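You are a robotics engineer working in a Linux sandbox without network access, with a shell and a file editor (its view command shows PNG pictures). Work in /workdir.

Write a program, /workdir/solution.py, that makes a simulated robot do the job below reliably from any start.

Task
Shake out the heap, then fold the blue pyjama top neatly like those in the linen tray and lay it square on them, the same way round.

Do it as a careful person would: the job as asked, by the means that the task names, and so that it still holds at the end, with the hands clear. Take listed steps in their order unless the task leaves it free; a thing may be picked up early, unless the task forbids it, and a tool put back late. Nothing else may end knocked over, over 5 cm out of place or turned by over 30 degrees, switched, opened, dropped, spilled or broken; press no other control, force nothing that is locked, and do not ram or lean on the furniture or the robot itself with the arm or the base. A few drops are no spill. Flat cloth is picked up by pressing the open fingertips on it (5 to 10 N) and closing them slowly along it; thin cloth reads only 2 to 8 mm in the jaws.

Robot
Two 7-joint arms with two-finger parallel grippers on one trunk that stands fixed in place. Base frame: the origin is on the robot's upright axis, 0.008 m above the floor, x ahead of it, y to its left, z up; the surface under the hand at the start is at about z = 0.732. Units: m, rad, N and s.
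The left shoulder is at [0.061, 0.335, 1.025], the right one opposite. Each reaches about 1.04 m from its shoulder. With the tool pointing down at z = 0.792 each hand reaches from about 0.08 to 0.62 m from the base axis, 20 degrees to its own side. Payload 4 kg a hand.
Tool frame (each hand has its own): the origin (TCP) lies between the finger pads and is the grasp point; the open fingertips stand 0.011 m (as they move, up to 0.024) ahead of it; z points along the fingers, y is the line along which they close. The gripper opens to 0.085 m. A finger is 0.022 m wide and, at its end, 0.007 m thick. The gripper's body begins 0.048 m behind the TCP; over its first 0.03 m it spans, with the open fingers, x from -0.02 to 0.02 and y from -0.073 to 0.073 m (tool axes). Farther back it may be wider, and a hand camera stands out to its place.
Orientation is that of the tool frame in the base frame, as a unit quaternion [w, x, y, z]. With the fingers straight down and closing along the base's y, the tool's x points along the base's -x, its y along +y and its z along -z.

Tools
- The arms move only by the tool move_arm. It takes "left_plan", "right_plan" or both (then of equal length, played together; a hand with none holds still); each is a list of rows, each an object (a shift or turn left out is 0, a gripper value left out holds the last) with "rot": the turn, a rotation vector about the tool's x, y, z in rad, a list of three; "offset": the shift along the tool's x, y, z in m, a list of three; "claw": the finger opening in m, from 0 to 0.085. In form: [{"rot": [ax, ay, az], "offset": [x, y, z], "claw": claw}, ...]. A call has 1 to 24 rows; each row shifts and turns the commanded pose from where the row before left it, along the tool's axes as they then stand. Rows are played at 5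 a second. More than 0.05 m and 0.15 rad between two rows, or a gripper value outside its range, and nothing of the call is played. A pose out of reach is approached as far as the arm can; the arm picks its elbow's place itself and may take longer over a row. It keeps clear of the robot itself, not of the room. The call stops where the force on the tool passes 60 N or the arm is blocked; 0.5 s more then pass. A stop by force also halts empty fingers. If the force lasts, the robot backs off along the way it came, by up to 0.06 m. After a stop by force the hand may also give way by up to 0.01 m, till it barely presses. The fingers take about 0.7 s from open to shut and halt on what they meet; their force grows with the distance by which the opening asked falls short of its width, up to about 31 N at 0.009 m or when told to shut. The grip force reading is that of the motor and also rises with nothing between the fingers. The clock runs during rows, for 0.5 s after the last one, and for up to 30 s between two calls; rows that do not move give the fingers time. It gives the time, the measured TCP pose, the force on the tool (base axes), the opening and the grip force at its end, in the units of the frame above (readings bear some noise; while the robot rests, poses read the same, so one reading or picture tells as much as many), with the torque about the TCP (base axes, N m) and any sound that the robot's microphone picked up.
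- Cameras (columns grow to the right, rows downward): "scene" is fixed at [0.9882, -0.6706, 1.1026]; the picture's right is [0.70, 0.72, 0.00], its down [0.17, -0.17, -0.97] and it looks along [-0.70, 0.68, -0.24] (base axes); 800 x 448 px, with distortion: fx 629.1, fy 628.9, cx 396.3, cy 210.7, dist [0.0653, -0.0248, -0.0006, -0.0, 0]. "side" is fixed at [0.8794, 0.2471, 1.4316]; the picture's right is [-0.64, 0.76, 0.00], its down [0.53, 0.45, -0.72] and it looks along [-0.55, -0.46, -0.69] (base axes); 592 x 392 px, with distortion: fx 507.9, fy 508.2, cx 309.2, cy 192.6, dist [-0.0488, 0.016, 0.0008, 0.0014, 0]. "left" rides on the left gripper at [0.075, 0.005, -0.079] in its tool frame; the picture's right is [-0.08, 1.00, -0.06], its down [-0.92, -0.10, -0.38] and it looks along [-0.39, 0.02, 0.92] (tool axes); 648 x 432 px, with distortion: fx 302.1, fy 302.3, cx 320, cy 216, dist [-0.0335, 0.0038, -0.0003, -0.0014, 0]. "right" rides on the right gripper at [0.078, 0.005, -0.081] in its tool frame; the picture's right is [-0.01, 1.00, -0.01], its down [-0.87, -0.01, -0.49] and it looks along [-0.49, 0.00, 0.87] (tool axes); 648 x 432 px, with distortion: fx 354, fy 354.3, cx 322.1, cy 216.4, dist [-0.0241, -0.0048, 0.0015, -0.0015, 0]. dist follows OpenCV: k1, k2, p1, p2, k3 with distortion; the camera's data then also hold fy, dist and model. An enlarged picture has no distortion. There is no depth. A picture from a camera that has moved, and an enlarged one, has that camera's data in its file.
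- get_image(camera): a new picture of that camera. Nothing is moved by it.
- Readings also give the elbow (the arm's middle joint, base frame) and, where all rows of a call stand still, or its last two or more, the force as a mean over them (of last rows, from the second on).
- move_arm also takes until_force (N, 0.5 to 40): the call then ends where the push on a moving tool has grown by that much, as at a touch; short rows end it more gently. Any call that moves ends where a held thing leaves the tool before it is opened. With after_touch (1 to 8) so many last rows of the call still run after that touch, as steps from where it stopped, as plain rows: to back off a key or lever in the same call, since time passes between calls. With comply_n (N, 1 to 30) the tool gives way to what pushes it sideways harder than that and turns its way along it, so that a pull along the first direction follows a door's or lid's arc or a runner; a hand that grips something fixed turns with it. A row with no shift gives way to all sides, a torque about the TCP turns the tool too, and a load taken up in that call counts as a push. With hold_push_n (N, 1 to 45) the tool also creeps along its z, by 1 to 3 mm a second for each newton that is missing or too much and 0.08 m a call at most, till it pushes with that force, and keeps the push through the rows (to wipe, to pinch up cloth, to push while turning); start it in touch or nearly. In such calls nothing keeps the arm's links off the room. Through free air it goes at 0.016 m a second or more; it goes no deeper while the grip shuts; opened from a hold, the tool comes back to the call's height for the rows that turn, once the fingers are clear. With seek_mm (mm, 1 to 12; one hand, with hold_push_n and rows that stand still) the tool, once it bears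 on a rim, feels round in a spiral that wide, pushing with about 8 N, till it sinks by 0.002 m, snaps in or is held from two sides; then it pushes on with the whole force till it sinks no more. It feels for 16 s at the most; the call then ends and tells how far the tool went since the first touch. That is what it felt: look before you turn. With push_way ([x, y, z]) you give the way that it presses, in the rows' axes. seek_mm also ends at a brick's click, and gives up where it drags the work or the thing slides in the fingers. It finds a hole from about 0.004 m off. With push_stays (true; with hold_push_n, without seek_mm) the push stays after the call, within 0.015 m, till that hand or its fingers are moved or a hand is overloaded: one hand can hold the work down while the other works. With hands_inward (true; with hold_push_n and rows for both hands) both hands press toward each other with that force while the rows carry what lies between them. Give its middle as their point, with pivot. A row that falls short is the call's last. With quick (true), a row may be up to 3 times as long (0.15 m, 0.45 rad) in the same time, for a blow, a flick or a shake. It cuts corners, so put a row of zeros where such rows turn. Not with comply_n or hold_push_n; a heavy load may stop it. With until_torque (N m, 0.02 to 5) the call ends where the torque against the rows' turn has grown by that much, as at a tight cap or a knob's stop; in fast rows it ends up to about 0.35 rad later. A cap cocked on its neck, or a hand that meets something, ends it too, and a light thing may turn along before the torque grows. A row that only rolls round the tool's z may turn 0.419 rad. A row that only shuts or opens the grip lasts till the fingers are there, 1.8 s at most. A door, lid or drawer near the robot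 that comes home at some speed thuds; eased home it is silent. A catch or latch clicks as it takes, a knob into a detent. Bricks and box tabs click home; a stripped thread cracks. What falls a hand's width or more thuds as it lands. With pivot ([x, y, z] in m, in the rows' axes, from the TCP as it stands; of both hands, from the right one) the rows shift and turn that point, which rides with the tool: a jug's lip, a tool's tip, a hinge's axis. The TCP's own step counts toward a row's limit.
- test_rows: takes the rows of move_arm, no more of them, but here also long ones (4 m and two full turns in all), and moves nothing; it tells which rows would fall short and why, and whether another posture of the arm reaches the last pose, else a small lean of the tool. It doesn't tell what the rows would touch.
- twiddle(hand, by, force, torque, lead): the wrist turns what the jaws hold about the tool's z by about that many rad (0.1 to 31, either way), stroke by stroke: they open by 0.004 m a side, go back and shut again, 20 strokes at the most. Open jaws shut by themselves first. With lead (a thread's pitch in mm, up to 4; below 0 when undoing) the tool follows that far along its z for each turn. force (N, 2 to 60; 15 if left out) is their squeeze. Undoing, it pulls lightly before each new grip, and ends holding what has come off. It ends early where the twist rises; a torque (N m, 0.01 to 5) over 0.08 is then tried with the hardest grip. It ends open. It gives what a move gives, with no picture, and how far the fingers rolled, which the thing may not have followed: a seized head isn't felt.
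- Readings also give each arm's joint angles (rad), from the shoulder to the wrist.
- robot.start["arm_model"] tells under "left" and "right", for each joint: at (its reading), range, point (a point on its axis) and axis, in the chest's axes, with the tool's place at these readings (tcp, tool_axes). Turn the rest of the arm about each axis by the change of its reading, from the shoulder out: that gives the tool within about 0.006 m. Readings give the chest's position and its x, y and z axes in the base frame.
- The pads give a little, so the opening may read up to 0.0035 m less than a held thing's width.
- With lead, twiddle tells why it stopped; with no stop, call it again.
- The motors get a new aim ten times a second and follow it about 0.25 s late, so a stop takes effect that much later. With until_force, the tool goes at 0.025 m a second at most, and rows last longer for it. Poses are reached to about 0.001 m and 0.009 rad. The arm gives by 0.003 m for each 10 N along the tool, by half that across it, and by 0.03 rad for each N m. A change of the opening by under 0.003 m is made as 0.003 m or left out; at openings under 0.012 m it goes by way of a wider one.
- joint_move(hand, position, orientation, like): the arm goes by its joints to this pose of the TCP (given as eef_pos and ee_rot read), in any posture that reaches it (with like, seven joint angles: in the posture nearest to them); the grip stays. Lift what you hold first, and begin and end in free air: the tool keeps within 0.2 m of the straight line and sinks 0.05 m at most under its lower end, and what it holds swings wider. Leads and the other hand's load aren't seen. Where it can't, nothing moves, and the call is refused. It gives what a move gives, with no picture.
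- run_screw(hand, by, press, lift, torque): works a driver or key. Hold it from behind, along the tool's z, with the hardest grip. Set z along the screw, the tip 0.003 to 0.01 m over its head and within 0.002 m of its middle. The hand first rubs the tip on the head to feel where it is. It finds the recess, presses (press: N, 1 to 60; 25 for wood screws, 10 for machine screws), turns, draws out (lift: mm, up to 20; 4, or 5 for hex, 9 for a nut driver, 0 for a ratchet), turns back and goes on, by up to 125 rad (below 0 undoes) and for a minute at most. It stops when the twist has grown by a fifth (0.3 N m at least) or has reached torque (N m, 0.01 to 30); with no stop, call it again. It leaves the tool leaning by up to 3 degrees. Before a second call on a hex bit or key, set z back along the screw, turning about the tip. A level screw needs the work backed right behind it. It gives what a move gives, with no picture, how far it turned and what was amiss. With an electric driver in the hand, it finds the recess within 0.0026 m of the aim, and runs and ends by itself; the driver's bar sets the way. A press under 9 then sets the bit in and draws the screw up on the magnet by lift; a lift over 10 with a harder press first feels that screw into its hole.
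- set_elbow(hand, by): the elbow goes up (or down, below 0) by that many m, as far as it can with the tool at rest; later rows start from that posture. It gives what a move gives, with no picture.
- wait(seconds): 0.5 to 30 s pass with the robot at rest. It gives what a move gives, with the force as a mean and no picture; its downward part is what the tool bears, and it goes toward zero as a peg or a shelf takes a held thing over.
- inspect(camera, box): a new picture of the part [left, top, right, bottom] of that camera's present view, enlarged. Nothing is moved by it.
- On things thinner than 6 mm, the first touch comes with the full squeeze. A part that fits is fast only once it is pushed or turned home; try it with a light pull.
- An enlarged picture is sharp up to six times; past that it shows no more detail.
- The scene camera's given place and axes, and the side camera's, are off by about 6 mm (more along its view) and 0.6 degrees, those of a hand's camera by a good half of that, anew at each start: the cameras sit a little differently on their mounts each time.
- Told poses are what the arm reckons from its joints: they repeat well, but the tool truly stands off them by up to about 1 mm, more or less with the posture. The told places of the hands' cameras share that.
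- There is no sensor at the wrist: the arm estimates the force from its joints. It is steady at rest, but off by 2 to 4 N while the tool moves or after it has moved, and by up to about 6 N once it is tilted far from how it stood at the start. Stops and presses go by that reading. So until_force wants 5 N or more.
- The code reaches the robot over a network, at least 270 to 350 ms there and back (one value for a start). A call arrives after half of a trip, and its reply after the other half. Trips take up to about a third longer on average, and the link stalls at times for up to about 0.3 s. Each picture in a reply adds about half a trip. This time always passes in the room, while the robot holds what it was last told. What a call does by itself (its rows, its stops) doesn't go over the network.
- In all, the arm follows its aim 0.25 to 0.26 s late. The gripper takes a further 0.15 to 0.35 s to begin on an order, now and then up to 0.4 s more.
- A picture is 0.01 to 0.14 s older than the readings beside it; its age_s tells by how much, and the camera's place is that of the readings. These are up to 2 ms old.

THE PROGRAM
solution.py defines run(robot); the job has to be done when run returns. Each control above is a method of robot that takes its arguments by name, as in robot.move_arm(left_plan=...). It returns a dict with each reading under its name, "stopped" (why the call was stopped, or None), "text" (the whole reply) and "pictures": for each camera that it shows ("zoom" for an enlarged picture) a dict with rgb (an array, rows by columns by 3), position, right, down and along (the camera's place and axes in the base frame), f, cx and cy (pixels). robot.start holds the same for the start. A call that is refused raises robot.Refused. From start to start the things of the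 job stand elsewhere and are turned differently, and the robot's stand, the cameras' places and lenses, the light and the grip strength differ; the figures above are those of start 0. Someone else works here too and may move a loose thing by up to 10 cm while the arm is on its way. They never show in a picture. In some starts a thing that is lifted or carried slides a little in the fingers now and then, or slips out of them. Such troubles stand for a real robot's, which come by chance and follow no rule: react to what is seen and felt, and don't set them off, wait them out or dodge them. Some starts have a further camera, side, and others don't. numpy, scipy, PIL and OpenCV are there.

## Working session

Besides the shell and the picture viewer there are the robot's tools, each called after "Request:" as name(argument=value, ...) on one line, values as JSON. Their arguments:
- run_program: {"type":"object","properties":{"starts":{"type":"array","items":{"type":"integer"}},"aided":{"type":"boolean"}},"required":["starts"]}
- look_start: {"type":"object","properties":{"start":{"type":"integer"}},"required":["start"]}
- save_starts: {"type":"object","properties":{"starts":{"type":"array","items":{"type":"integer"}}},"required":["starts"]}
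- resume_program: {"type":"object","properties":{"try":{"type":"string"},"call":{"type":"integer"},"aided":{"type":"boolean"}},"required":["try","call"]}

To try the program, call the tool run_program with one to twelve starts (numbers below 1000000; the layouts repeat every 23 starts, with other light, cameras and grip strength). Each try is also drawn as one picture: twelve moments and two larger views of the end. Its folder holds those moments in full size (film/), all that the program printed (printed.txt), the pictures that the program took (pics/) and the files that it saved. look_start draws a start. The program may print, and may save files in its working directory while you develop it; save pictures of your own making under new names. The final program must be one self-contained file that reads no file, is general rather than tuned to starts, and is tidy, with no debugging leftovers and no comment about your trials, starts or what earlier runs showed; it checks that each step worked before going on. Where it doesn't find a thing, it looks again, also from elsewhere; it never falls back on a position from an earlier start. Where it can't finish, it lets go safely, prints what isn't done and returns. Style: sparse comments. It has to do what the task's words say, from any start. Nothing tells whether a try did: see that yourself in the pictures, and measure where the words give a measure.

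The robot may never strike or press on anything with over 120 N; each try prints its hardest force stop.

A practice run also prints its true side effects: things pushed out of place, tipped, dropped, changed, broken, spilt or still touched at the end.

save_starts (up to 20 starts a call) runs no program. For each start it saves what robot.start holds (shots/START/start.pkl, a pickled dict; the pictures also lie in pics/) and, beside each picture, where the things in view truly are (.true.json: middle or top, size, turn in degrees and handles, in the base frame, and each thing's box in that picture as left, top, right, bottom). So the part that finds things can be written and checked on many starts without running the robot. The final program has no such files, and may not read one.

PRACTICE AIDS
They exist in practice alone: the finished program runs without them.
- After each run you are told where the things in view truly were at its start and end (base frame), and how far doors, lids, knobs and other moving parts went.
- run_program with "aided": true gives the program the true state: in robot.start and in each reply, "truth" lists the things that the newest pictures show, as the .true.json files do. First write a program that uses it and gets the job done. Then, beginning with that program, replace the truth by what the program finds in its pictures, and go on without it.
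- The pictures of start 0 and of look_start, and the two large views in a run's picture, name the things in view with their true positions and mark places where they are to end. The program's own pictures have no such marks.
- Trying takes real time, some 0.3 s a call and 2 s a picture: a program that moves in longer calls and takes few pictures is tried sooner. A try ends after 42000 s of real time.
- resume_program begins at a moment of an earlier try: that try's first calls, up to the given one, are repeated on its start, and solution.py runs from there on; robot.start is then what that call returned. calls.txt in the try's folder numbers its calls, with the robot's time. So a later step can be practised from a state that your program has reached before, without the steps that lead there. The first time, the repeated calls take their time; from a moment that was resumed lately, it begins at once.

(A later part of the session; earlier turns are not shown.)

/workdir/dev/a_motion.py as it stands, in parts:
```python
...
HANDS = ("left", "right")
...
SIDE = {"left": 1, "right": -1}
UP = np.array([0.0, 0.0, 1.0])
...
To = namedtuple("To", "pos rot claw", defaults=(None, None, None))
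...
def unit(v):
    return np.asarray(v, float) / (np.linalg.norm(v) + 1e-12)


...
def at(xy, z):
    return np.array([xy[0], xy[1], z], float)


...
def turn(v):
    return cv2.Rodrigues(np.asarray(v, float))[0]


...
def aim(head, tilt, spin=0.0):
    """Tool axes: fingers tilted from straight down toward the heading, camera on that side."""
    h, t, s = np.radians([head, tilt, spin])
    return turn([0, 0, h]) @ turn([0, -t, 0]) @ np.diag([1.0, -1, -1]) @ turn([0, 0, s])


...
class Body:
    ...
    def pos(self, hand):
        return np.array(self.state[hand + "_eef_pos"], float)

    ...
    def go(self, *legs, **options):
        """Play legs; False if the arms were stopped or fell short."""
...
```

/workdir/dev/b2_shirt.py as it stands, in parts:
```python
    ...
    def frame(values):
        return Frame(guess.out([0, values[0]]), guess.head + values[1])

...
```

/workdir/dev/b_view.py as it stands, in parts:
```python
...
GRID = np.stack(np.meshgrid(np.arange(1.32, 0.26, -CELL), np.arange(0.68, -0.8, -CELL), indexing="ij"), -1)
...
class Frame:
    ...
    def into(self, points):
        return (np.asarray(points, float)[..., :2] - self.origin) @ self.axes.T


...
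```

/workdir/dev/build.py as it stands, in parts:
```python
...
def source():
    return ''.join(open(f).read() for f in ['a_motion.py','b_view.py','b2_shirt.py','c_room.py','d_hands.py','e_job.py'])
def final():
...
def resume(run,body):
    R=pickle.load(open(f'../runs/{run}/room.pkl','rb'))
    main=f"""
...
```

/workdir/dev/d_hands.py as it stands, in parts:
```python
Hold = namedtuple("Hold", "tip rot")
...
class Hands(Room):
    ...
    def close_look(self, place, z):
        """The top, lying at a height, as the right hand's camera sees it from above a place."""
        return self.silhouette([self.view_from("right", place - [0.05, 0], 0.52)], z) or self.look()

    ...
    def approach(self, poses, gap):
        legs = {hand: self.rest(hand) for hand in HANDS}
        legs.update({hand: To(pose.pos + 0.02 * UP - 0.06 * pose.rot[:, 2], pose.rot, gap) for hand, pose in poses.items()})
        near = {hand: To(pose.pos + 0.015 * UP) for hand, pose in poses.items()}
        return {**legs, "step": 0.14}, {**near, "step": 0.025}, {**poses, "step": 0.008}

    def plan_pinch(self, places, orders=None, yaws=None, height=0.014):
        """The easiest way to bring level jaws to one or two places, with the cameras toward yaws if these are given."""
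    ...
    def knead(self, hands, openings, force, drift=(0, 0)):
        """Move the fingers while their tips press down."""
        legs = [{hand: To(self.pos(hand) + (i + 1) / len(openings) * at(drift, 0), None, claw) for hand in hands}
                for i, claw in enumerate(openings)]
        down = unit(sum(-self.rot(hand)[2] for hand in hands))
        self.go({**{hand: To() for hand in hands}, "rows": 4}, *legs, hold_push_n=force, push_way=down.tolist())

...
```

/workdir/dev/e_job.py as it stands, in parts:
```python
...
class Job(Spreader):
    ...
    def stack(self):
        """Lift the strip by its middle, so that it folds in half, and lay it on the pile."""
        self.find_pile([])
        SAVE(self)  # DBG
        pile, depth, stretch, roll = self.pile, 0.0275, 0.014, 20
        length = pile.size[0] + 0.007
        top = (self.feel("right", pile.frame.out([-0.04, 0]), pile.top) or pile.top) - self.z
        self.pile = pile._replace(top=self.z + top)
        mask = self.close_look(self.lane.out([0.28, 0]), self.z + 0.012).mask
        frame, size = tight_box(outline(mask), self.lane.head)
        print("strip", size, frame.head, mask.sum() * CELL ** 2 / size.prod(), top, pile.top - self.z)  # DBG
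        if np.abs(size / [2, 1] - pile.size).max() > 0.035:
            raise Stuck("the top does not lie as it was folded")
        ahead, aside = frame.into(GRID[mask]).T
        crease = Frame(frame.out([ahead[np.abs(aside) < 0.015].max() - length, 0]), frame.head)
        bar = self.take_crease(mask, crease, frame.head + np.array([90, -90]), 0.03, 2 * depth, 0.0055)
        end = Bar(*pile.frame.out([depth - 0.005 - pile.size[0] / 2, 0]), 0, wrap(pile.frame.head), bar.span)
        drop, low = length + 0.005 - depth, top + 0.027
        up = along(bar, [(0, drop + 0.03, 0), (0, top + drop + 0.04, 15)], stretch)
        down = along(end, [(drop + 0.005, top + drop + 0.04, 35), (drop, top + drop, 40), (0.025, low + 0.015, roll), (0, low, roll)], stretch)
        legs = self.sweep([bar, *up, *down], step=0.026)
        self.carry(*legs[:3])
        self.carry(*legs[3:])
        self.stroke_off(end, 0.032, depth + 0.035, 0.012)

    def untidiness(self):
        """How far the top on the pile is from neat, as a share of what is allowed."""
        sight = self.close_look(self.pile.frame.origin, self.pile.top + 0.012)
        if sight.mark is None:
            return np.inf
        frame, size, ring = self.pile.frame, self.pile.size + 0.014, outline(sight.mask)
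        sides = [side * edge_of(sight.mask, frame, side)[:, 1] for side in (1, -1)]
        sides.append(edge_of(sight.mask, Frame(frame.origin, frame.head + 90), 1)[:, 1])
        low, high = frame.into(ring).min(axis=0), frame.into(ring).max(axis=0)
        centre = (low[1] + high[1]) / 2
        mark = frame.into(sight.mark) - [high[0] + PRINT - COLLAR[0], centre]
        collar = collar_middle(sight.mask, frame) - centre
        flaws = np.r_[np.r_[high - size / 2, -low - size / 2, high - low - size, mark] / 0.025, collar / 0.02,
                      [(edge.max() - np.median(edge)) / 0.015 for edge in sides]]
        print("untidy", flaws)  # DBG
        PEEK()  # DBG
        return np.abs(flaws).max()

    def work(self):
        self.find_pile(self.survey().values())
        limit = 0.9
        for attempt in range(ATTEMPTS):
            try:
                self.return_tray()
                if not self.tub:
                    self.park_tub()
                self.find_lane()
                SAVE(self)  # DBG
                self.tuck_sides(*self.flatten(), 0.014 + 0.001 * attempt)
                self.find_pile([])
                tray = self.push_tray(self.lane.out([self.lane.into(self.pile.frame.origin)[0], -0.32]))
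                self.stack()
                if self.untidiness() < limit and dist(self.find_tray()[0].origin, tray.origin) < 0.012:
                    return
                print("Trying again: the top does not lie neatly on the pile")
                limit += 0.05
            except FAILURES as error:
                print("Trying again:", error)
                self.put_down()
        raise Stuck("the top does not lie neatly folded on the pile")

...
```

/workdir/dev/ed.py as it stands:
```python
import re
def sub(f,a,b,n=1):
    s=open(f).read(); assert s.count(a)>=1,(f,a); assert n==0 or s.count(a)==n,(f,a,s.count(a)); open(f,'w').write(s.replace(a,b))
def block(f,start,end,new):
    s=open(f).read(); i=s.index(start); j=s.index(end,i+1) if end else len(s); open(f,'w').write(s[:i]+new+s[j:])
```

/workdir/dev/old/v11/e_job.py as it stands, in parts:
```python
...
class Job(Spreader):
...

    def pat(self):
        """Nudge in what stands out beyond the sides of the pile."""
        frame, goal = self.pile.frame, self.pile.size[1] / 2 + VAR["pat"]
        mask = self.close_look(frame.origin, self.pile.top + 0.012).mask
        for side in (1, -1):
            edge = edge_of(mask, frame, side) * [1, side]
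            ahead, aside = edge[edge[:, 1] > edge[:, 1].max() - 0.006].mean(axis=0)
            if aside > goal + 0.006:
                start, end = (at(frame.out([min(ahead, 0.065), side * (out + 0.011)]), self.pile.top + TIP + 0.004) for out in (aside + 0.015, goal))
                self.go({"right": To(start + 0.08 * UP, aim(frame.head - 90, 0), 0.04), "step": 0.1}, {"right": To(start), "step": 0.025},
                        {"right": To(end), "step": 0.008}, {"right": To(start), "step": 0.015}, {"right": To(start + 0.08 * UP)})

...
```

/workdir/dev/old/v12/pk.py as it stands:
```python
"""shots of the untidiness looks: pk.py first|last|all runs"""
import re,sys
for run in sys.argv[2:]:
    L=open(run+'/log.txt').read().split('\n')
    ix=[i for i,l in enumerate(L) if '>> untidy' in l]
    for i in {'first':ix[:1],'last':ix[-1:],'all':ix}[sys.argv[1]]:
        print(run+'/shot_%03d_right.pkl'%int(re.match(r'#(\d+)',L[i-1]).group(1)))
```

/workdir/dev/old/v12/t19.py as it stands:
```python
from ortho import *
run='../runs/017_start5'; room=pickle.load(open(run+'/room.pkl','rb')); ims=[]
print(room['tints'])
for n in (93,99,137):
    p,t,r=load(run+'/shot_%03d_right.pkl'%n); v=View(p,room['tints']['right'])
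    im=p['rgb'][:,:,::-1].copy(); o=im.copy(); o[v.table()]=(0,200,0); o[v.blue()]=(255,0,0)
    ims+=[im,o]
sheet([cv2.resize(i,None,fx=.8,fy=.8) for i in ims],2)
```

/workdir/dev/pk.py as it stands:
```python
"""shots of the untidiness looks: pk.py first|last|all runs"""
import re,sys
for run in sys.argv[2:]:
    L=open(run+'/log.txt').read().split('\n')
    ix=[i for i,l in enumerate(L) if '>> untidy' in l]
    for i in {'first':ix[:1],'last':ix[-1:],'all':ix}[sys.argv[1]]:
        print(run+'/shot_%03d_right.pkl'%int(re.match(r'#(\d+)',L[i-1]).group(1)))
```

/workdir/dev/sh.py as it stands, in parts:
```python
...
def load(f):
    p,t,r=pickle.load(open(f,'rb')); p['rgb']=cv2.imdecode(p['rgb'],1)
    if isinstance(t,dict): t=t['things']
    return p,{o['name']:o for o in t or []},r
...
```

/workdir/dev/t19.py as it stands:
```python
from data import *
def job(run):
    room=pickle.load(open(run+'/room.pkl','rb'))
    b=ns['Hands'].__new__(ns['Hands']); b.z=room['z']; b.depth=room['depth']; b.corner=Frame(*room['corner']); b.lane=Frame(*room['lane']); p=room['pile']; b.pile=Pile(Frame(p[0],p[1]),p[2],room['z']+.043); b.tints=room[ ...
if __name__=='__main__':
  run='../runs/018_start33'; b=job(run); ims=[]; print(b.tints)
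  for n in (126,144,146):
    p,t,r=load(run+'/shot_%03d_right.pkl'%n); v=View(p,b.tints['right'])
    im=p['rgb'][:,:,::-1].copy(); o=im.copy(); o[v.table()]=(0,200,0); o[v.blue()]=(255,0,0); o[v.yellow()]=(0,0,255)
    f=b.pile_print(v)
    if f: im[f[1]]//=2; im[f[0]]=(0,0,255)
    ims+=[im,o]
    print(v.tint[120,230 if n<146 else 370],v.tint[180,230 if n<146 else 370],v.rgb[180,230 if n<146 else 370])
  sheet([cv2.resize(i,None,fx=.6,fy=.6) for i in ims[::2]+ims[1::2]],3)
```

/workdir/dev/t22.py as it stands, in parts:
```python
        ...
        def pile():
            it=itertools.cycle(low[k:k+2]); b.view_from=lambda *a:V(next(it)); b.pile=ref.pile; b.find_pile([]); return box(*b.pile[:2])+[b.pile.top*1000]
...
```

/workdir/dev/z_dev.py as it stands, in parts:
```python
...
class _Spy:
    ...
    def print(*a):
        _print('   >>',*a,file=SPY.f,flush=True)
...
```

View /workdir/view/a.jpg

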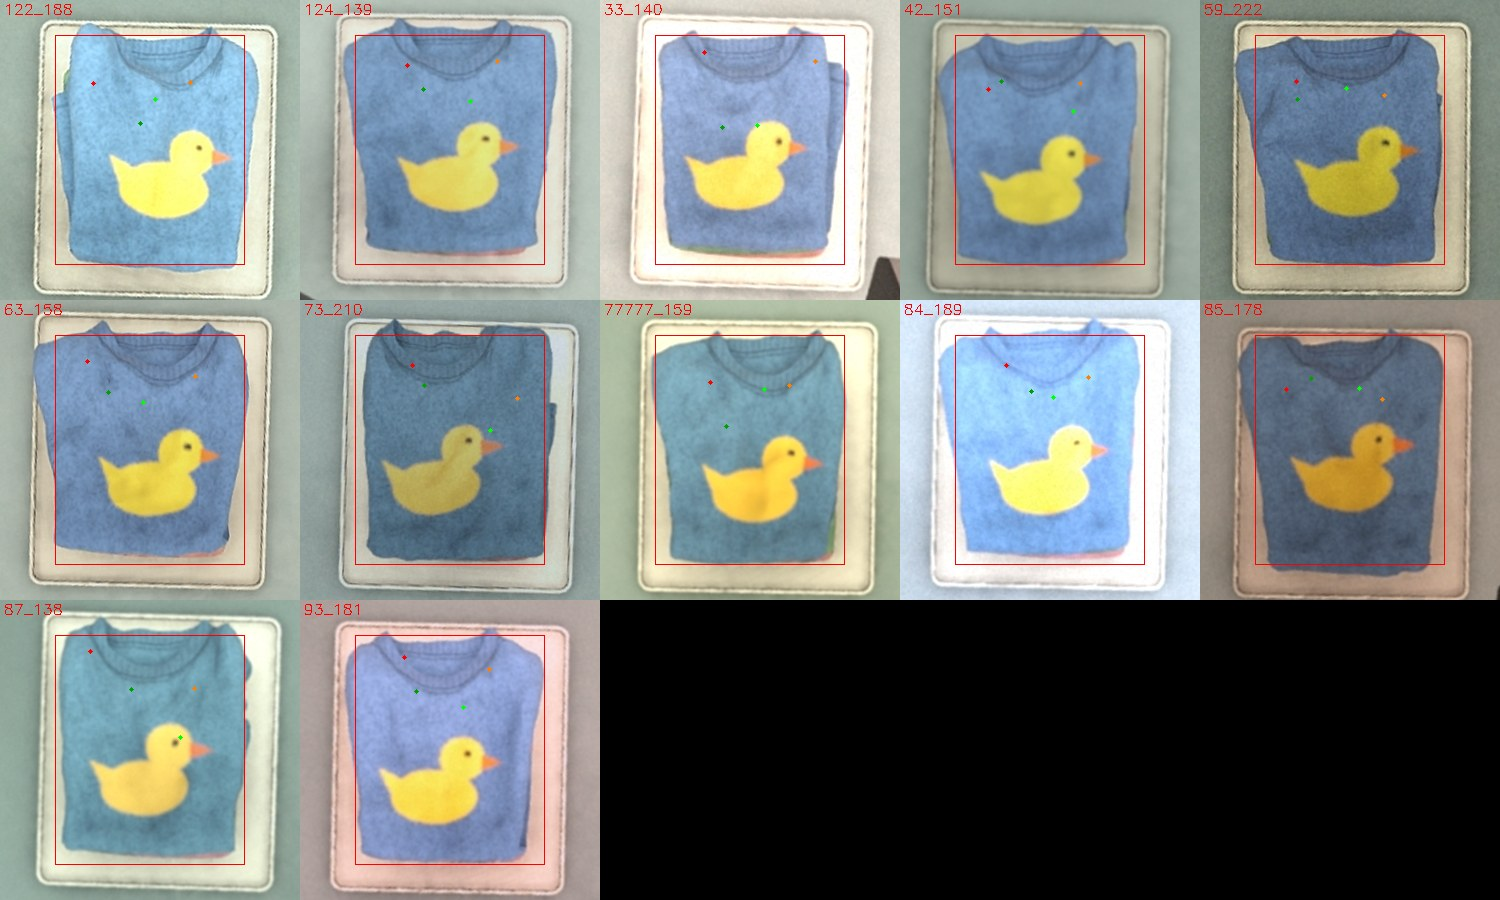

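```bash
cd /workdir/dev; cat ortho.py | head -40; python3 - <<'E'
from ortho import *
p,t,r=load('../runs/024_start124/shot_139_right.pkl')
for k,v in t.items():
    if 'top' in k or 'fold' in k: print(k,v)
E
sed -n 100,145p ../runs/024_start124/log.txt | cut -c1-200
```

```text
import sys,glob,pickle,re,os
sys.path.insert(0,'/workdir/dev')
from sh import *
ns={}
exec(''.join(open('/workdir/dev/'+f).read() for f in('a_motion.py','b_view.py')),ns)
globals().update({k:v for k,v in ns.items() if not k.startswith('__')})
def looks(run):
    fs=sorted(glob.glob(run+'/shot_*.pkl')); room=pickle.load(open(run+'/room.pkl','rb')); lane=Frame(*room['lane']); out=[]
    for a,b in zip(fs,fs[1:]):
        if a.endswith('left.pkl') and b.endswith('right.pkl'):
            p=pickle.load(open(a,'rb'))[0]
            if any(abs(p['position'][2]-room['z']-h)<0.005 and abs(lane.into(p['position'])[0]-u)<0.005 for h,u in((.63,.12),(.68,.08))): out.append((a,b))
    return room,lane,out
def ortho(f,room,lane,res=0.0025,u=(-0.1,0.62),v=(-0.42,0.38),mark=True):
    p,t,r=load(f); V=View(p)
    U,W=np.meshgrid(np.arange(u[1],u[0],-res),np.arange(v[1],v[0],-res),indexing='ij')
    P=lane.out(np.stack([U,W],-1)); px=V.pixels(np.dstack([P,np.full(U.shape,room['z']+0.01)])).astype(np.float32)
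    im=cv2.remap(p['rgb'][:,:,::-1].copy(),px,None,cv2.INTER_LINEAR)
    o=t.get('blue pyjama top')
    if o and mark:
        def pt(c):
            a=lane.into(np.array(c)); return int((v[1]-a[1])/res),int((u[1]-a[0])/res)
        for c,col in zip(o['own_corners'],[(0,0,255),(0,128,255),(0,160,0),(0,255,0)]): cv2.circle(im,pt(c),3,col,-1)
        cv2.circle(im,pt(o['neck']),3,(255,0,255),-1)
        cv2.putText(im,'%s %s'%(f.split('start')[-1].replace('/shot_',' ')[:-9],o['lies_open']),(3,14),0,.45,(0,0,255),1)
    return im
KW=eval(os.environ.get("KW","dict(res=0.003,u=(-0.03,0.55),v=(-0.32,0.32))"))
if __name__=='__main__':
    ims=[]; n=int(sys.argv[1])
    for run in sys.argv[2:]:
        room,lane,L=looks(run)
        row=[ortho(a,room,lane,**KW) for a,b in L[-n:]]
        ims+=row+[row[0]*0]*(n-len(row))
    sheet(ims,n if n>3 else 2*n)
blue pyjama top {'name': 'blue pyjama top', 'centre': [0.611, -0.258, 0.796], 'corners': [[0.747, -0.311, 0.792], [0.662, -0.124, 0.791], [0.488, -0.214, 0.797], [0.547, -0.375, 0.799]], 'top_z': 0.815, 'own_corners': [[0.67, -0.187, 0.792], [0.706, -0.27, 0.789], [0.653, -0.211, 0.798], [0.659, -0.259, 0.792]], 'lies_open': 0.3, 'neck': [0.717, -0.218, 0.782]}
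folded green pyjama top {'name': 'folded green pyjama top', 'centre': [0.606, -0.257, 0.774], 'size': [0.189, 0.229, 0.021], 'yaw': -69.0, 'tilt': 0, 'foot_top_z': [0.764, 0.785]}
folded pink pyjama top {'name': 'folded pink pyjama top', 'centre': [0.607, -0.269, 0.753], 'size': [0.189, 0.229, 0.021], 'yaw': -71.0, 'tilt': 0, 'foot_top_z': [0.741, 0.765]}
#89 [1735s] t=245.4 joint_move hand=right | R [ 0.455 -0.586  1.081] F[ 1.1 -0.5 -2.5] w85.3 ey-0.38 q[-0.8  0.2 -0.   1.6 -0.3  1.1  0.9]
#90 [1736s] t=None get_image camera=right
#91 [1737s] t=248.1 move_arm left_plan=2 right_plan=2 quick=True | L [0.551 0.275 1.238] F[-0.1 -0.7 -1. ] w85.3 ey0.33 q[ 0.1  0.1 -0.   1.3  0.1  1.3 -0.2] | R [ 0.456 -0.387  1.081] F[ 0.5 -1.1 -1.
#92 [1738s] t=None get_image camera=right
#93 [1740s] t=250.6 move_arm left_plan=2 right_plan=2 quick=True | L [0.551 0.276 1.238] F[-0.4 -1.4 -0.5] w85.3 ey0.33 q[ 0.1  0.1 -0.   1.3  0.1  1.3 -0.2] | R [ 0.481 -0.484  1.182] F[-0.3 -1.3 -2.
#94 [1741s] t=None get_image camera=right
   >> tray [ 0.589 -0.493] 20.16892602893499 [0.3  0.26] [ 0.612 -0.264]
#95 [1744s] t=254.4 move_arm right_plan=6 quick=True | R [ 0.575 -0.667  0.801] F[ 1.   0.4 -0.9] w85.3 ey-0.50 q[-0.5  1.   0.2  1.1 -0.2  1.1 -0.5]
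#96 [1746s] t=257.2 move_arm right_plan=5 until_force=8 | R [ 0.575 -0.667  0.751] F[-0.3 -0.3 -0.8] w85.3 ey-0.51 q[-0.5  1.   0.2  1.2 -0.2  1.  -0.5]
#97 [1753s] t=261.4 move_arm right_plan=17 | R [ 0.6   -0.415  0.752] F[ 0.5 -2.7 -0.8] w84.8 ey-0.35 q[-0.   0.9  0.2  1.5 -0.2  0.8 -0.9]
#98 [1755s] t=263.8 move_arm right_plan=4 | R [ 0.597 -0.438  0.882] F[-1.1 -0.8 -0.7] w85.3 ey-0.36 q[-0.1  0.7  0.2  1.4 -0.2  1.1 -0.9]
#99 [1756s] t=265.6 move_arm left_plan=4 right_plan=4 quick=True | L [0.551 0.275 1.238] F[-0.2 -0.7  1.1] w85.3 ey0.33 q[ 0.1  0.1 -0.   1.3  0.1  1.3 -0.2] | R [ 0.507 -0.261  1.181] F[ 0.3 -1.2 -1.
#100 [1757s] t=None get_image camera=right
   >> tray [ 0.611 -0.259] 20.16892602893499 [0.3  0.26] [ 0.612 -0.264]
#101 [1759s] t=267.6 move_arm left_plan=2 right_plan=2 quick=True | L [0.551 0.275 1.238] F[-0.5 -0.4  0.7] w85.3 ey0.33 q[ 0.1  0.1 -0.   1.3  0.1  1.2 -0.2] | R [ 0.482 -0.361  1.081] F[ 0.9 -0.1 -0
#102 [1759s] t=None get_image camera=right
#103 [1761s] t=270.5 move_arm left_plan=2 right_plan=2 quick=True | L [0.551 0.275 1.238] F[ 0.4 -0.6  0.5] w85.3 ey0.33 q[ 0.1  0.1 -0.   1.3  0.1  1.3 -0.2] | R [ 0.482 -0.162  1.082] F[ 1.5  0.3 -2
#104 [1762s] t=None get_image camera=right
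#105 [1765s] t=273.6 move_arm right_plan=5 quick=True | R [ 0.57  -0.269  0.843] F[-0.6  0.3 -0.7] w0.0 ey-0.30 q[ 0.1  0.7  0.   1.6 -0.   0.9 -0.9]
#106 [1770s] t=277.7 move_arm right_plan=24 until_force=7 | R [ 0.571 -0.27   0.804] F[-1.1 -0.7  3.7] w0.0 ey-0.30 q[ 0.1  0.8  0.   1.6 -0.   0.8 -0.9]
      !! stopped in row 16 (right hand): the force on the tool changed by as much as was asked; the commanded pose now lies on the row's line, as far along as the tool got
#107 [1773s] t=278.9 move_arm right_plan=2 quick=True | R [ 0.57  -0.27   0.917] F[-0.3 -0.1 -0.8] w0.0 ey-0.31 q[ 0.1  0.6  0.   1.5 -0.   1.1 -0.9]
#108 [1775s] t=281.0 move_arm left_plan=3 right_plan=3 quick=True | L [0.551 0.276 1.238] F[-0.4  0.6  1.1] w85.3 ey0.33 q[ 0.1  0.1 -0.   1.3  0.1  1.2 -0.2] | R [0.608 0.05  1.151] F[-1.3 -0.5  0.3]
#109 [1776s] t=None get_image camera=right
   >> strip [0.436 0.174] -6.25 0.923631113111332 0.04259999999999997 0.04089595678897151
#110 [1786s] t=284.9 move_arm left_plan=10 right_plan=10 quick=True | L [0.651 0.117 0.769] F[-1.4  0.8 -0.2] w55.3 ey0.18 q[ 0.4  1.   0.4  1.1 -0.5  1.  -1.4] | R [0.638 0.001 0.769] F[-0.5 -0.1  0.
#111 [1954s] t=293.5 move_arm left_plan=8 right_plan=8 hold_push_n=8 push_way=[0.18275881563544696, 0.0022088419466222337, 0.9831552961377885] | L [0.652 0.117 0.767] F[-2.   0.9  8.1] w6.7 ey0.18 q[ 
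#112 [2021s] t=297.1 move_arm left_plan=13 right_plan=13 | L [0.646 0.124 1.037] F[-0.4 -3.1  1.1] w6.7 ey0.22 q[ 0.5  0.6  0.4  1.2 -0.4  1.2 -1.5] | R [ 0.633 -0.003  1.035] F[ 1.   2.8 -0.8] w6.5 e
#113 [2130s] t=302.7 move_arm left_plan=24 right_plan=24 | L [ 0.522 -0.22   0.842] F[ 2.  -2.1  0.2] w6.5 ey-0.02 q[ 1.3  1.1  0.7  1.  -0.3  1.  -2.6] | R [ 0.569 -0.341  0.844] F[-1.7  4.  -0.8] w6
#114 [2160s] t=303.9 move_arm left_plan=2 right_plan=2 | L [ 0.5   -0.229  0.828] F[ 2.4 -2.5  1.6] w6.5 ey-0.03 q[ 1.3  1.1  0.7  1.  -0.3  1.  -2.6] | R [ 0.546 -0.35   0.829] F[-1.   3.4  0.2] w6.5
#115 [2206s] t=306.9 move_arm left_plan=8 right_plan=8 | L [ 0.441 -0.251  0.899] F[-1.7  0.8  0. ] w31.5 ey-0.02 q[ 1.4  1.   0.7  0.9 -0.3  1.1 -2.7] | R [ 0.488 -0.373  0.901] F[ 0.3  0.  -0.1] w32
#116 [2209s] t=310.8 move_arm left_plan=5 right_plan=5 quick=True | L [0.552 0.276 1.237] F[-0.1  0.  -0.8] w85.3 ey0.33 q[ 0.   0.1 -0.1  1.3  0.1  1.2 -0.2] | R [ 0.513 -0.252  1.152] F[ 1.4 -0.3 -1
#117 [2210s] t=None get_image camera=right
   >> untidy [ 0.435  0.387 -0.341  0.583  0.094  0.969  0.264 -0.32  -0.078  0.904  0.569  0.082]
#118 [2212s] t=None get_image camera=side
#119 [2213s] t=None get_image camera=scene
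#120 [2214s] t=314.2 move_arm right_plan=4 quick=True | R [ 0.666 -0.28   0.854] F[-0.1 -0.4 -1.5] w34.8 ey-0.33 q[ 0.   0.9 -0.1  1.1  0.1  1.1  0.2]
#121 [2253s] t=317.0 move_arm right_plan=12 until_force=7 | R [ 0.667 -0.28   0.818] F[-1.6  1.1  0.8] w34.8 ey-0.33 q[ 0.   0.9 -0.1  1.2  0.1  1.1  0.2]
      !! stopped in row 10 (right hand): the force on the tool changed by as much as was asked; the commanded pose now lies on the row's line, as far along as the tool got
#122 [2273s] t=318.0 move_arm right_plan=1 quick=True | R [ 0.665 -0.28   0.853] F[-1.3 -0.5 -0.4] w34.8 ey-0.33 q[ 0.   0.9 -0.1  1.1  0.1  1.1  0.2]
#123 [2276s] t=319.4 move_arm right_plan=2 quick=True | R [ 0.633 -0.196  0.855] F[ 0.1  0.6 -1.7] w34.8 ey-0.28 q[ 0.2  0.8 -0.1  1.2  0.1  1.1  0.1]
#124 [2319s] t=322.1 move_arm right_plan=12 until_force=7 | R [ 0.634 -0.196  0.819] F[0.4 0.2 2.4] w34.8 ey-0.28 q[ 0.2  0.9 -0.1  1.3  0.1  1.   0.1]
      !! stopped in row 10 (right hand): the force on the tool changed by as much as was asked; the commanded pose now lies on the row's line, as far along as the tool got
#125 [2339s] t=323.1 move_arm right_plan=1 quick=True | R [ 0.633 -0.196  0.854] F[-1.1  0.3 -1.4] w34.8 ey-0.29 q[ 0.2  0.8 -0.1  1.2  0.1  1.1  0.1]
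#126 [2343s] t=324.5 move_arm right_plan=2 quick=True | R [ 0.625 -0.297  0.856] F[-0.4 -0.9 -1.9] w34.8 ey-0.34 q[-0.   0.8 -0.1  1.3  0.1  1.   0.2]
#127 [2380s] t=327.5 move_arm right_plan=13 until_force=7 | R [ 0.626 -0.297  0.817] F[-0.1 -2.3  3.1] w34.8 ey-0.34 q[-0.   0.8 -0.1  1.4  0.1  1.   0.2]
```

```bash
cd /workdir/dev; for d in ../runs/024_start*; do echo -n "$(basename $d | cut -c10-) "; grep untidy $d/log.txt | sed -n 2p; done; cat t27.py
```

```text
122    >> untidy [ 0.954  0.163  0.13   0.547  1.084  0.709  0.053 -0.559  0.24   0.693  0.602  0.271]
124    >> untidy [ 0.617  0.403 -0.341  0.583  0.276  0.986  0.132 -0.357  0.112  0.732  0.655  0.146]
33    >> untidy [ 0.35  -0.261 -0.421  0.298 -0.071  0.037  0.581  0.278  0.749  0.292  0.613  0.146]
42    >> untidy [ 0.632  0.393 -0.115 -0.013  0.517  0.38  -0.033 -0.25  -0.254  0.835  0.458  0.143]
59    >> untidy [ 0.426  0.542 -0.058  0.049  0.368  0.591  0.527 -0.775 -0.708  1.173  0.167  0.242]
63    >> untidy [ 0.489  0.675 -0.246  0.316  0.243  0.991  0.044 -0.724 -0.724  0.893  0.448  0.211]
73    >> untidy [ 0.678 -0.218 -0.255  0.193  0.423 -0.025  0.166  0.684  0.857  0.142  0.473  0.092]
77777    >> untidy [ 0.31   0.104 -0.161  0.025  0.149  0.129  0.259 -0.499 -1.349  0.857  0.337  0.106]
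84    >> untidy [ 0.716  0.371 -0.355 -0.055  0.361  0.316  0.06  -0.403  0.034  0.649  0.614  0.158]
85    >> untidy [ 0.649  0.448  0.199  0.049  0.849  0.497  0.648 -0.467 -0.049  1.021  0.458  0.407]
87    >> untidy [ 0.596 -0.19  -0.298  0.09   0.297 -0.1    0.105  0.146 -0.125  0.195  0.351  0.142]
93    >> untidy [ 0.513  0.083 -0.225  0.31   0.289  0.393  0.043  0.227  0.642  0.415  0.948  0.107]
"""strip and packet profiles"""
from t19 import *
np.set_printoptions(precision=0,suppress=True,linewidth=200); R=[]
def prof(mask,fr,st):
    a,s=fr.into(GRID[mask]).T; top=a[abs(s)<.015].max()
    return np.array([[s[abs(a-top+u)<.006].max(),s[abs(a-top+u)<.006].min()] for u in st]).T*1000
for run in sys.argv[1:]:
    b=job(run); T=open(run+'/log.txt').read().split('\n')
    def before(key): return [int(re.match(r'#(\d+)',T[i-1]).group(1)) for i,l in enumerate(T) if '>> '+key in l and T[i-1][0]=='#']
    def S(n,z): return b.silhouette([View(load(run+'/shot_%03d_right.pkl'%n)[0],b.tints['right'])],z).mask
    for n in before('strip'):
        u=[k for k in before('untidy') if k>n]
        if not u: continue
        m=S(n,b.z+.012); p=prof(m,tight_box(outline(m),b.lane.head)[0],(.03,.08,.13,.21,.3,.38))
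        m=S(u[0],b.z+.059); q=prof(m,Frame(GRID[m].mean(0),b.pile.frame.head),(.03,.08,.13,.195))
        R.append(np.r_[p[0]-p[1],q[0]-q[1],q[0],-q[1]]); print(run[-9:].replace('start',''),R[-1][:6],R[-1][6:10],end=' |')
R=np.array(R); print('\n',R.mean(0),'\n',R.std(0))
```

```bash
cd /workdir/dev; python3 - <<'E'
from ed import *
sub('e_job.py','''    def untidiness(self):''','''    def pat(self):
        """Press the folded top flat with light touches."""
        for place in self.pile.frame.out(list(itertools.product((0.045, 0, -0.045), (-0.045, 0.045)))):
            high, above, low = ({"right": To(at(place, self.pile.top + height), aim(self.pile.frame.head, 0), 0.035), "step": step}
                                for height, step in ((0.1, 0.14), (0.075, 0.14), (0.015, 0.005)))
            self.go(high, above)
            self.go(low, until_force=7)
            self.go(above)

    def untidiness(self):''')
sub('e_job.py','''                self.stack()
''','''                self.stack()
                self.pat()
''')
sub('e_job.py','''[depth - 0.005 - pile.size[0] / 2, 0]''','''[depth - 0.011 - pile.size[0] / 2, -0.002]''')
sub('e_job.py','limit = 0.9','limit = 0.85')
E
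cat > x8.py <<'E'
from build import *
import sys
V={'1':'''
real=b.take_crease
def take(mask,crease,*a):
    ahead,aside=crease.into(GRID[mask]).T
    for u in (0.17,0.14,0.11):
        line=aside[np.abs(ahead-u)<0.005]
        places=crease.out([[u,line.max()-0.008],[u,line.min()+0.008]])
        poses=b.plan_pinch(places,[HANDS],dict(zip(HANDS,crease.head+np.array([90,-90]))),0.012)
        b.go(*b.approach(poses,0.012))
        b.knead(poses,[0.012]*4,15)
        b.go({h:To(b.pos(h)+0.05*UP) for h in HANDS})
    mask=b.close_look(b.lane.out([0.28,0]),b.z+0.012).mask
    return real(mask,crease,*a)
b.take_crease=take
''','2':'''
real=b.route
def route(stops,tilt=None,step=0.048):
    out=[]
    for i,s in enumerate(stops):
        line=unit(s['left'].tip-s['right'].tip); fwd=np.cross(line,UP)
        k=0 if i>=len(stops)-2 else 20
        out.append({h:Hold(s[h].tip,turn(-SIDE[h]*fwd*np.radians(k))@s[h].rot) for h in HANDS})
    return real(out,tilt,step)
b.route=route
'''}
resume('024_start124',V[sys.argv[1]]+'b.stack()\nb.untidiness()\n')
E
python3 x8.py 1
```

```text
(no output)
```

Request:
resume_program(try="024_start124", call=100, aided=true)

```text
start 124: the program ran to its end; ended at 283 s after 11 calls; force stops 0; side effects: pj tray was pushed out of place; picture: runs/025_start124/film.png
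truly, at the start (base frame, m): blue pyjama top middle [0.631, -0.132, 0.771], its own corners (two of the hem, then the upper outer ends) [[0.7, -0.181, 0.74], [0.673, -0.129, 0.739], [0.619, -0.02, 0.739], [0.614, -0.217, 0.739]], the middle of its top edge [0.621, -0.182, 0.74], 22% lying open; folded green pyjama top middle [0.584, -0.491, 0.774], turned -68.0 degrees; folded pink pyjama top middle [0.585, -0.503, 0.753], turned -71.0 degrees; linen tray middle [0.584, -0.496, 0.743], turned -69.0 degrees
truly, at the end (base frame, m): blue pyjama top middle [0.668, 0.053, 0.748], its own corners (two of the hem, then the upper outer ends) [[0.449, 0.117, 0.74], [0.447, 0.054, 0.739], [0.772, 0.052, 0.744], [0.743, 0.008, 0.739]], the middle of its top edge [0.859, 0.034, 0.74], 47% lying open
crease(mask, crease, frame.head + np.array([90, -90]), 0.03, 2 * depth, 0.0055)
  File "solution.py", line 1249, in take
    poses=b.plan_pinch(places,[HANDS],dict(zip(HANDS,crease.head+np.array([90,-90]))),0.012)
  File "solution.py", line 896, in plan_pinch
    raise Stuck(f"the way to the top is barred by {self.tightest}")
<run_path>.Stuck: the way to the top is barred by the right arm's reach

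real 17
```

```bash
cd /workdir/dev; sed -i 's/poses=b.plan_pinch(places,\[HANDS\],dict(zip(HANDS,crease.head+np.array(\[90,-90\]))),0.012)/poses=b.plan_pinch(places,[HANDS],None,0.012)/' x8.py; python3 x8.py 1
```

```text
(no output)
```

Request:
resume_program(try="024_start124", call=100, aided=true)

```text
start 124: the program ran to its end; ended at 337 s after 32 calls; force stops 0; side effects: pj tray was pushed out of place; picture: runs/026_start124/film.png
truly, at the start (base frame, m): blue pyjama top middle [0.631, -0.132, 0.771], its own corners (two of the hem, then the upper outer ends) [[0.7, -0.181, 0.74], [0.673, -0.129, 0.739], [0.619, -0.02, 0.739], [0.614, -0.217, 0.739]], the middle of its top edge [0.621, -0.182, 0.74], 22% lying open; folded green pyjama top middle [0.584, -0.491, 0.774], turned -68.0 degrees; folded pink pyjama top middle [0.585, -0.503, 0.753], turned -71.0 degrees; linen tray middle [0.584, -0.496, 0.743], turned -69.0 degrees
truly, at the end (base frame, m): blue pyjama top middle [0.607, -0.27, 0.798], its own corners (two of the hem, then the upper outer ends) [[0.666, -0.19, 0.79], [0.695, -0.286, 0.795], [0.664, -0.225, 0.796], [0.653, -0.26, 0.79]], the middle of its top edge [0.713, -0.23, 0.786], 29% lying open; folded green pyjama top middle [0.606, -0.257, 0.774], turned -69.0 degrees; folded pink pyjama top middle [0.607, -0.269, 0.753], turned -71.0 degrees; linen tray middle [0.607, -0.262, 0.743], turned -70.0 degrees
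real 392
```

```bash
cd /workdir/dev; python3 x8.py 2
```

```text
(no output)
```

Request:
resume_program(try="024_start124", call=100, aided=true)

```text
start 124: the program ran to its end; ended at 315 s after 21 calls; force stops 0; side effects: pj tray was pushed out of place; picture: runs/027_start124/film.png
truly, at the start (base frame, m): blue pyjama top middle [0.631, -0.132, 0.771], its own corners (two of the hem, then the upper outer ends) [[0.7, -0.181, 0.74], [0.673, -0.129, 0.739], [0.619, -0.02, 0.739], [0.614, -0.217, 0.739]], the middle of its top edge [0.621, -0.182, 0.74], 22% lying open; folded green pyjama top middle [0.584, -0.491, 0.774], turned -68.0 degrees; folded pink pyjama top middle [0.585, -0.503, 0.753], turned -71.0 degrees; linen tray middle [0.584, -0.496, 0.743], turned -69.0 degrees
truly, at the end (base frame, m): blue pyjama top middle [0.606, -0.269, 0.799], its own corners (two of the hem, then the upper outer ends) [[0.668, -0.193, 0.797], [0.693, -0.277, 0.794], [0.635, -0.221, 0.801], [0.654, -0.281, 0.801]], the middle of its top edge [0.715, -0.233, 0.786], 28% lying open; folded green pyjama top middle [0.606, -0.257, 0.774], turned -69.0 degrees; folded pink pyjama top middle [0.607, -0.269, 0.753], turned -71.0 degrees; linen tray middle [0.607, -0.262, 0.743], turned -70.0 degrees
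real 302
```

```bash
cd /workdir/dev; python3 meas.py $(python3 pk.py first ../runs/024_start124 ../runs/026_start124 ../runs/027_start124); grep untidy ../runs/02[67]_start124/log.txt
```

```text
124_117    gre dsize [-4. 20.] turn 0 fill 0.89 far,near,l,r [ 12. -12.  12.  12.] w 169 181 197 213 neck [115.  -2.] hem [83. 42.] [ 86. -48.] thick 36 0.29
124_030    gre dsize [-3. 25.] turn -2 fill 0.88 far,near,l,r [ 9. -6.  3. 25.] w 173 185 202 217 neck [110. -13.] hem [80. 41.] [ 73. -59.] thick 36 0.29
124_019    gre dsize [2. 4.] turn 0 fill 0.92 far,near,l,r [ 11.  -4. -10.  16.] w 171 182 192 196 neck [110. -17.] hem [81. 38.] [ 74. -50.] thick 41 0.28
../runs/026_start124/log.txt:   >> untidy [ 0.331  0.016 -0.081  1.116  0.25   1.133  0.187 -0.121 -0.313  0.861  0.784  0.135]
../runs/027_start124/log.txt:   >> untidy [ 0.367 -0.475  0.022  0.754  0.389  0.279  0.183 -0.218 -0.432  0.23   0.495  0.274]
```

View /workdir/view/a.jpg

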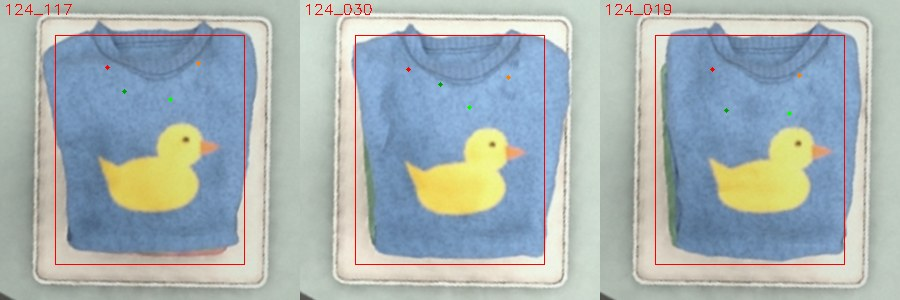

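```bash
cd /workdir/dev; grep -A7 '>> strip' ../runs/027_start124/log.txt | cut -c1-330;  grep -A7 '>> strip' ../runs/024_start124/log.txt | cut -c1-330; sed -i 's/k=0 if i>=len(stops)-2 else 20/k=0 if i>=len(stops)-LAST else DROOP/; s/^resume(.024_start124.,V\[sys.argv\[1\]\]/resume("024_start124",V[sys.argv[1]].replace("LAST",sys.argv[3]).replace("DROOP",sys.argv[2])/' x8.py; python3 x8.py 2 35 2; grep -n "k=0 if" ../solution.py
```

```text
   >> strip [0.436 0.175] -6.25 0.9200700521368067 0.04279999999999995 0.040158298199788
#12 [29s] t=287.5 move_arm left_plan=10 right_plan=10 quick=True | L [0.647 0.118 0.768] F[-0.3  2.4  0.6] w55.3 ey0.18 q[ 0.4  1.   0.4  1.2 -0.5  1.  -1.4] | R [0.636 0.004 0.769] F[ 0.7 -1.7  0.7] w55.3 ey-0.15 q[ 0.5  1.   0.2  1.1 -0.5  0.9 -1.8]
#13 [136s] t=296.3 move_arm left_plan=8 right_plan=8 hold_push_n=8 push_way=[0.1819782563559364, 0.00016693922052572917, 0.9833025405967121] | L [0.649 0.119 0.767] F[-0.3  0.6  8.2] w6.0 ey0.18 q[ 0.4  1.   0.4  1.2 -0.5  1.  -1.4] | R [0.637 0.006 0.767] F[ 0.8 -0.4  8. ] w6.5 ey-0.15 q[ 0.5  1.   0.2  1.1 -0.5  0.9 -1.8]
#14 [184s] t=300.0 move_arm left_plan=13 right_plan=13 | L [0.642 0.132 1.034] F[-0.4 -2.9  0.6] w6.0 ey0.29 q[ 0.2  0.6  0.2  1.3 -0.7  1.1 -1.3] | R [ 0.63  -0.005  1.034] F[ 2.3  2.7 -1.3] w6.5 ey-0.23 q[ 0.5  0.6  0.2  1.3 -0.5  1.  -1.8]
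#15 [255s] t=305.6 move_arm left_plan=24 right_plan=24 | L [ 0.523 -0.225  0.844] F[ 1.4 -2.7 -0.7] w5.5 ey-0.02 q[ 1.2  1.1  0.7  0.9 -0.3  1.  -2.6] | R [ 0.566 -0.347  0.844] F[ 0.7  3.2 -0.4] w6.5 ey-0.40 q[-0.3  0.6 -0.   1.8 -0.7  0.7 -0.4]
#16 [275s] t=306.8 move_arm left_plan=2 right_plan=2 | L [ 0.5   -0.235  0.829] F[ 2.6 -1.4  0.2] w5.5 ey-0.03 q[ 1.3  1.1  0.7  1.  -0.3  1.  -2.6] | R [ 0.542 -0.356  0.829] F[ 1.3  3.4 -1.2] w6.5 ey-0.42 q[-0.3  0.6 -0.   1.9 -0.7  0.6 -0.3]
#17 [297s] t=309.8 move_arm left_plan=8 right_plan=8 | L [ 0.441 -0.258  0.9  ] F[-1.   2.2  1.1] w31.5 ey-0.02 q[ 1.4  1.   0.7  0.9 -0.3  1.2 -2.7] | R [ 0.485 -0.38   0.901] F[ 0.  -0.9 -2.2] w32.5 ey-0.40 q[-0.4  0.4  0.   2.  -0.6  0.8 -0.3]
#18 [299s] t=313.3 move_arm left_plan=5 right_plan=5 quick=True | L [0.554 0.276 1.236] F[ 1.   0.7 -0.5] w85.3 ey0.33 q[ 0.   0.1 -0.1  1.3  0.1  1.2 -0.2] | R [ 0.513 -0.254  1.153] F[ 1.  -0.4 -2.1] w85.3 ey-0.33 q[ 0.1  0.1 -0.2  1.5  0.1  1.2 -0.3]
   >> strip [0.436 0.174] -6.25 0.923631113111332 0.04259999999999997 0.04089595678897151
#110 [1786s] t=284.9 move_arm left_plan=10 right_plan=10 quick=True | L [0.651 0.117 0.769] F[-1.4  0.8 -0.2] w55.3 ey0.18 q[ 0.4  1.   0.4  1.1 -0.5  1.  -1.4] | R [0.638 0.001 0.769] F[-0.5 -0.1  0.8] w55.3 ey-0.15 q[ 0.5  1.   0.2  1.1 -0.5  1.  -1.8]
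#111 [1954s] t=293.5 move_arm left_plan=8 right_plan=8 hold_push_n=8 push_way=[0.18275881563544696, 0.0022088419466222337, 0.9831552961377885] | L [0.652 0.117 0.767] F[-2.   0.9  8.1] w6.7 ey0.18 q[ 0.4  1.   0.4  1.2 -0.5  1.  -1.4] | R [0.639 0.003 0.767] F[-3.1 -1.3  8.5] w7.3 ey-0.15 q[ 0.5  1.   0.2  1.1 -0.5  0.9 -1.8]
#112 [2021s] t=297.1 move_arm left_plan=13 right_plan=13 | L [0.646 0.124 1.037] F[-0.4 -3.1  1.1] w6.7 ey0.22 q[ 0.5  0.6  0.4  1.2 -0.4  1.2 -1.5] | R [ 0.633 -0.003  1.035] F[ 1.   2.8 -0.8] w6.5 ey-0.18 q[ 0.7  0.6  0.4  1.1 -0.3  1.1 -2. ]
#113 [2130s] t=302.7 move_arm left_plan=24 right_plan=24 | L [ 0.522 -0.22   0.842] F[ 2.  -2.1  0.2] w6.5 ey-0.02 q[ 1.3  1.1  0.7  1.  -0.3  1.  -2.6] | R [ 0.569 -0.341  0.844] F[-1.7  4.  -0.8] w6.5 ey-0.39 q[-0.2  0.6  0.   1.8 -0.7  0.7 -0.4]
#114 [2160s] t=303.9 move_arm left_plan=2 right_plan=2 | L [ 0.5   -0.229  0.828] F[ 2.4 -2.5  1.6] w6.5 ey-0.03 q[ 1.3  1.1  0.7  1.  -0.3  1.  -2.6] | R [ 0.546 -0.35   0.829] F[-1.   3.4  0.2] w6.5 ey-0.41 q[-0.3  0.6 -0.   1.9 -0.7  0.6 -0.3]
#115 [2206s] t=306.9 move_arm left_plan=8 right_plan=8 | L [ 0.441 -0.251  0.899] F[-1.7  0.8  0. ] w31.5 ey-0.02 q[ 1.4  1.   0.7  0.9 -0.3  1.1 -2.7] | R [ 0.488 -0.373  0.901] F[ 0.3  0.  -0.1] w32.5 ey-0.40 q[-0.4  0.4  0.   2.  -0.6  0.8 -0.3]
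#116 [2209s] t=310.8 move_arm left_plan=5 right_plan=5 quick=True | L [0.552 0.276 1.237] F[-0.1  0.  -0.8] w85.3 ey0.33 q[ 0.   0.1 -0.1  1.3  0.1  1.2 -0.2] | R [ 0.513 -0.252  1.152] F[ 1.4 -0.3 -1.3] w85.3 ey-0.33 q[ 0.1  0.1 -0.1  1.5  0.1  1.2 -0.3]
1248:            k=0 if i>=len(stops)-2 else 35
```

Request:
resume_program(try="024_start124", call=100, aided=true)

```text
start 124: the program ran to its end; ended at 315 s after 21 calls; force stops 0; side effects: pj tray was pushed out of place; picture: runs/028_start124/film.png
truly, at the start (base frame, m): blue pyjama top middle [0.631, -0.132, 0.771], its own corners (two of the hem, then the upper outer ends) [[0.7, -0.181, 0.74], [0.673, -0.129, 0.739], [0.619, -0.02, 0.739], [0.614, -0.217, 0.739]], the middle of its top edge [0.621, -0.182, 0.74], 22% lying open; folded green pyjama top middle [0.584, -0.491, 0.774], turned -68.0 degrees; folded pink pyjama top middle [0.585, -0.503, 0.753], turned -71.0 degrees; linen tray middle [0.584, -0.496, 0.743], turned -69.0 degrees
truly, at the end (base frame, m): blue pyjama top middle [0.606, -0.259, 0.798], its own corners (two of the hem, then the upper outer ends) [[0.661, -0.183, 0.791], [0.698, -0.268, 0.795], [0.641, -0.216, 0.8], [0.654, -0.264, 0.789]], the middle of its top edge [0.712, -0.221, 0.785], 29% lying open; folded green pyjama top middle [0.606, -0.257, 0.774], turned -69.0 degrees; folded pink pyjama top middle [0.607, -0.269, 0.753], turned -71.0 degrees; linen tray middle [0.607, -0.262, 0.743], turned -70.0 degrees
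real 360
```

```bash
cd /workdir/dev; python3 x8.py 2 20 0
```

```text
(no output)
```

Request:
resume_program(try="024_start124", call=100, aided=true)

```text
start 124: the program ran to its end; ended at 316 s after 21 calls; force stops 0; side effects: pj tray was pushed out of place; picture: runs/029_start124/film.png
truly, at the start (base frame, m): blue pyjama top middle [0.631, -0.132, 0.771], its own corners (two of the hem, then the upper outer ends) [[0.7, -0.181, 0.74], [0.673, -0.129, 0.739], [0.619, -0.02, 0.739], [0.614, -0.217, 0.739]], the middle of its top edge [0.621, -0.182, 0.74], 22% lying open; folded green pyjama top middle [0.584, -0.491, 0.774], turned -68.0 degrees; folded pink pyjama top middle [0.585, -0.503, 0.753], turned -71.0 degrees; linen tray middle [0.584, -0.496, 0.743], turned -69.0 degrees
truly, at the end (base frame, m): blue pyjama top middle [0.606, -0.27, 0.798], its own corners (two of the hem, then the upper outer ends) [[0.661, -0.186, 0.789], [0.694, -0.268, 0.793], [0.661, -0.225, 0.796], [0.658, -0.277, 0.793]], the middle of its top edge [0.713, -0.239, 0.786], 29% lying open; folded green pyjama top middle [0.606, -0.257, 0.774], turned -69.0 degrees; folded pink pyjama top middle [0.607, -0.269, 0.753], turned -71.0 degrees; linen tray middle [0.607, -0.262, 0.743], turned -70.0 degrees
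real 282
```

```bash
cd /workdir/dev; python3 x8.py 2 0 0
```

```text
(no output)
```

Request:
resume_program(try="024_start124", call=100, aided=true)

```text
start 124: the program ran to its end; ended at 315 s after 21 calls; force stops 0; side effects: pj tray was pushed out of place; picture: runs/030_start124/film.png
truly, at the start (base frame, m): blue pyjama top middle [0.631, -0.132, 0.771], its own corners (two of the hem, then the upper outer ends) [[0.7, -0.181, 0.74], [0.673, -0.129, 0.739], [0.619, -0.02, 0.739], [0.614, -0.217, 0.739]], the middle of its top edge [0.621, -0.182, 0.74], 22% lying open; folded green pyjama top middle [0.584, -0.491, 0.774], turned -68.0 degrees; folded pink pyjama top middle [0.585, -0.503, 0.753], turned -71.0 degrees; linen tray middle [0.584, -0.496, 0.743], turned -69.0 degrees
truly, at the end (base frame, m): blue pyjama top middle [0.606, -0.263, 0.798], its own corners (two of the hem, then the upper outer ends) [[0.662, -0.181, 0.791], [0.696, -0.271, 0.793], [0.643, -0.214, 0.796], [0.661, -0.259, 0.79]], the middle of its top edge [0.711, -0.223, 0.786], 29% lying open; folded green pyjama top middle [0.606, -0.257, 0.774], turned -69.0 degrees; folded pink pyjama top middle [0.607, -0.269, 0.753], turned -71.0 degrees; linen tray middle [0.607, -0.262, 0.743], turned -70.0 degrees
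real 283
```

```bash
cd /workdir/dev; python3 meas.py $(python3 pk.py first ../runs/024_start124 ../runs/02[789]_start124 ../runs/030_start124); grep untidy ../runs/0{28,29,30}_start124/log.txt
```

```text
124_117    gre dsize [-4. 20.] turn 0 fill 0.89 far,near,l,r [ 12. -12.  12.  12.] w 169 181 197 213 neck [115.  -2.] hem [83. 42.] [ 86. -48.] thick 36 0.29
124_019    gre dsize [2. 4.] turn 0 fill 0.92 far,near,l,r [ 11.  -4. -10.  16.] w 171 182 192 196 neck [110. -17.] hem [81. 38.] [ 74. -50.] thick 41 0.28
124_019    gre dsize [ 1. 13.] turn 3 fill 0.91 far,near,l,r [13. -5.  5. 11.] w 174 182 198 206 neck [112.  -4.] hem [78. 49.] [ 82. -43.] thick 38 0.29
124_019    gre dsize [-3. 15.] turn 0 fill 0.90 far,near,l,r [ 9. -6. -3. 23.] w 170 187 204 210 neck [106. -22.] hem [77. 47.] [ 78. -42.] thick 37 0.29
124_019    gre dsize [-1. 17.] turn 4 fill 0.89 far,near,l,r [11. -6.  8. 14.] w 171 180 200 210 neck [110.  -6.] hem [80. 51.] [ 79. -45.] thick 41 0.29
../runs/028_start124/log.txt:   >> untidy [ 0.419  0.135 -0.096  0.569  0.323  0.704  0.042 -0.243 -0.428  0.543  0.534  0.199]
../runs/029_start124/log.txt:   >> untidy [ 0.327 -0.218 -0.068  1.026  0.259  0.808  0.106 -0.157 -0.822  0.52   0.552  0.12 ]
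../runs/030_start124/log.txt:   >> untidy [ 0.287  0.236 -0.099  0.672  0.188  0.908  0.111 -0.427  0.072  0.993  0.601  0.095]
```

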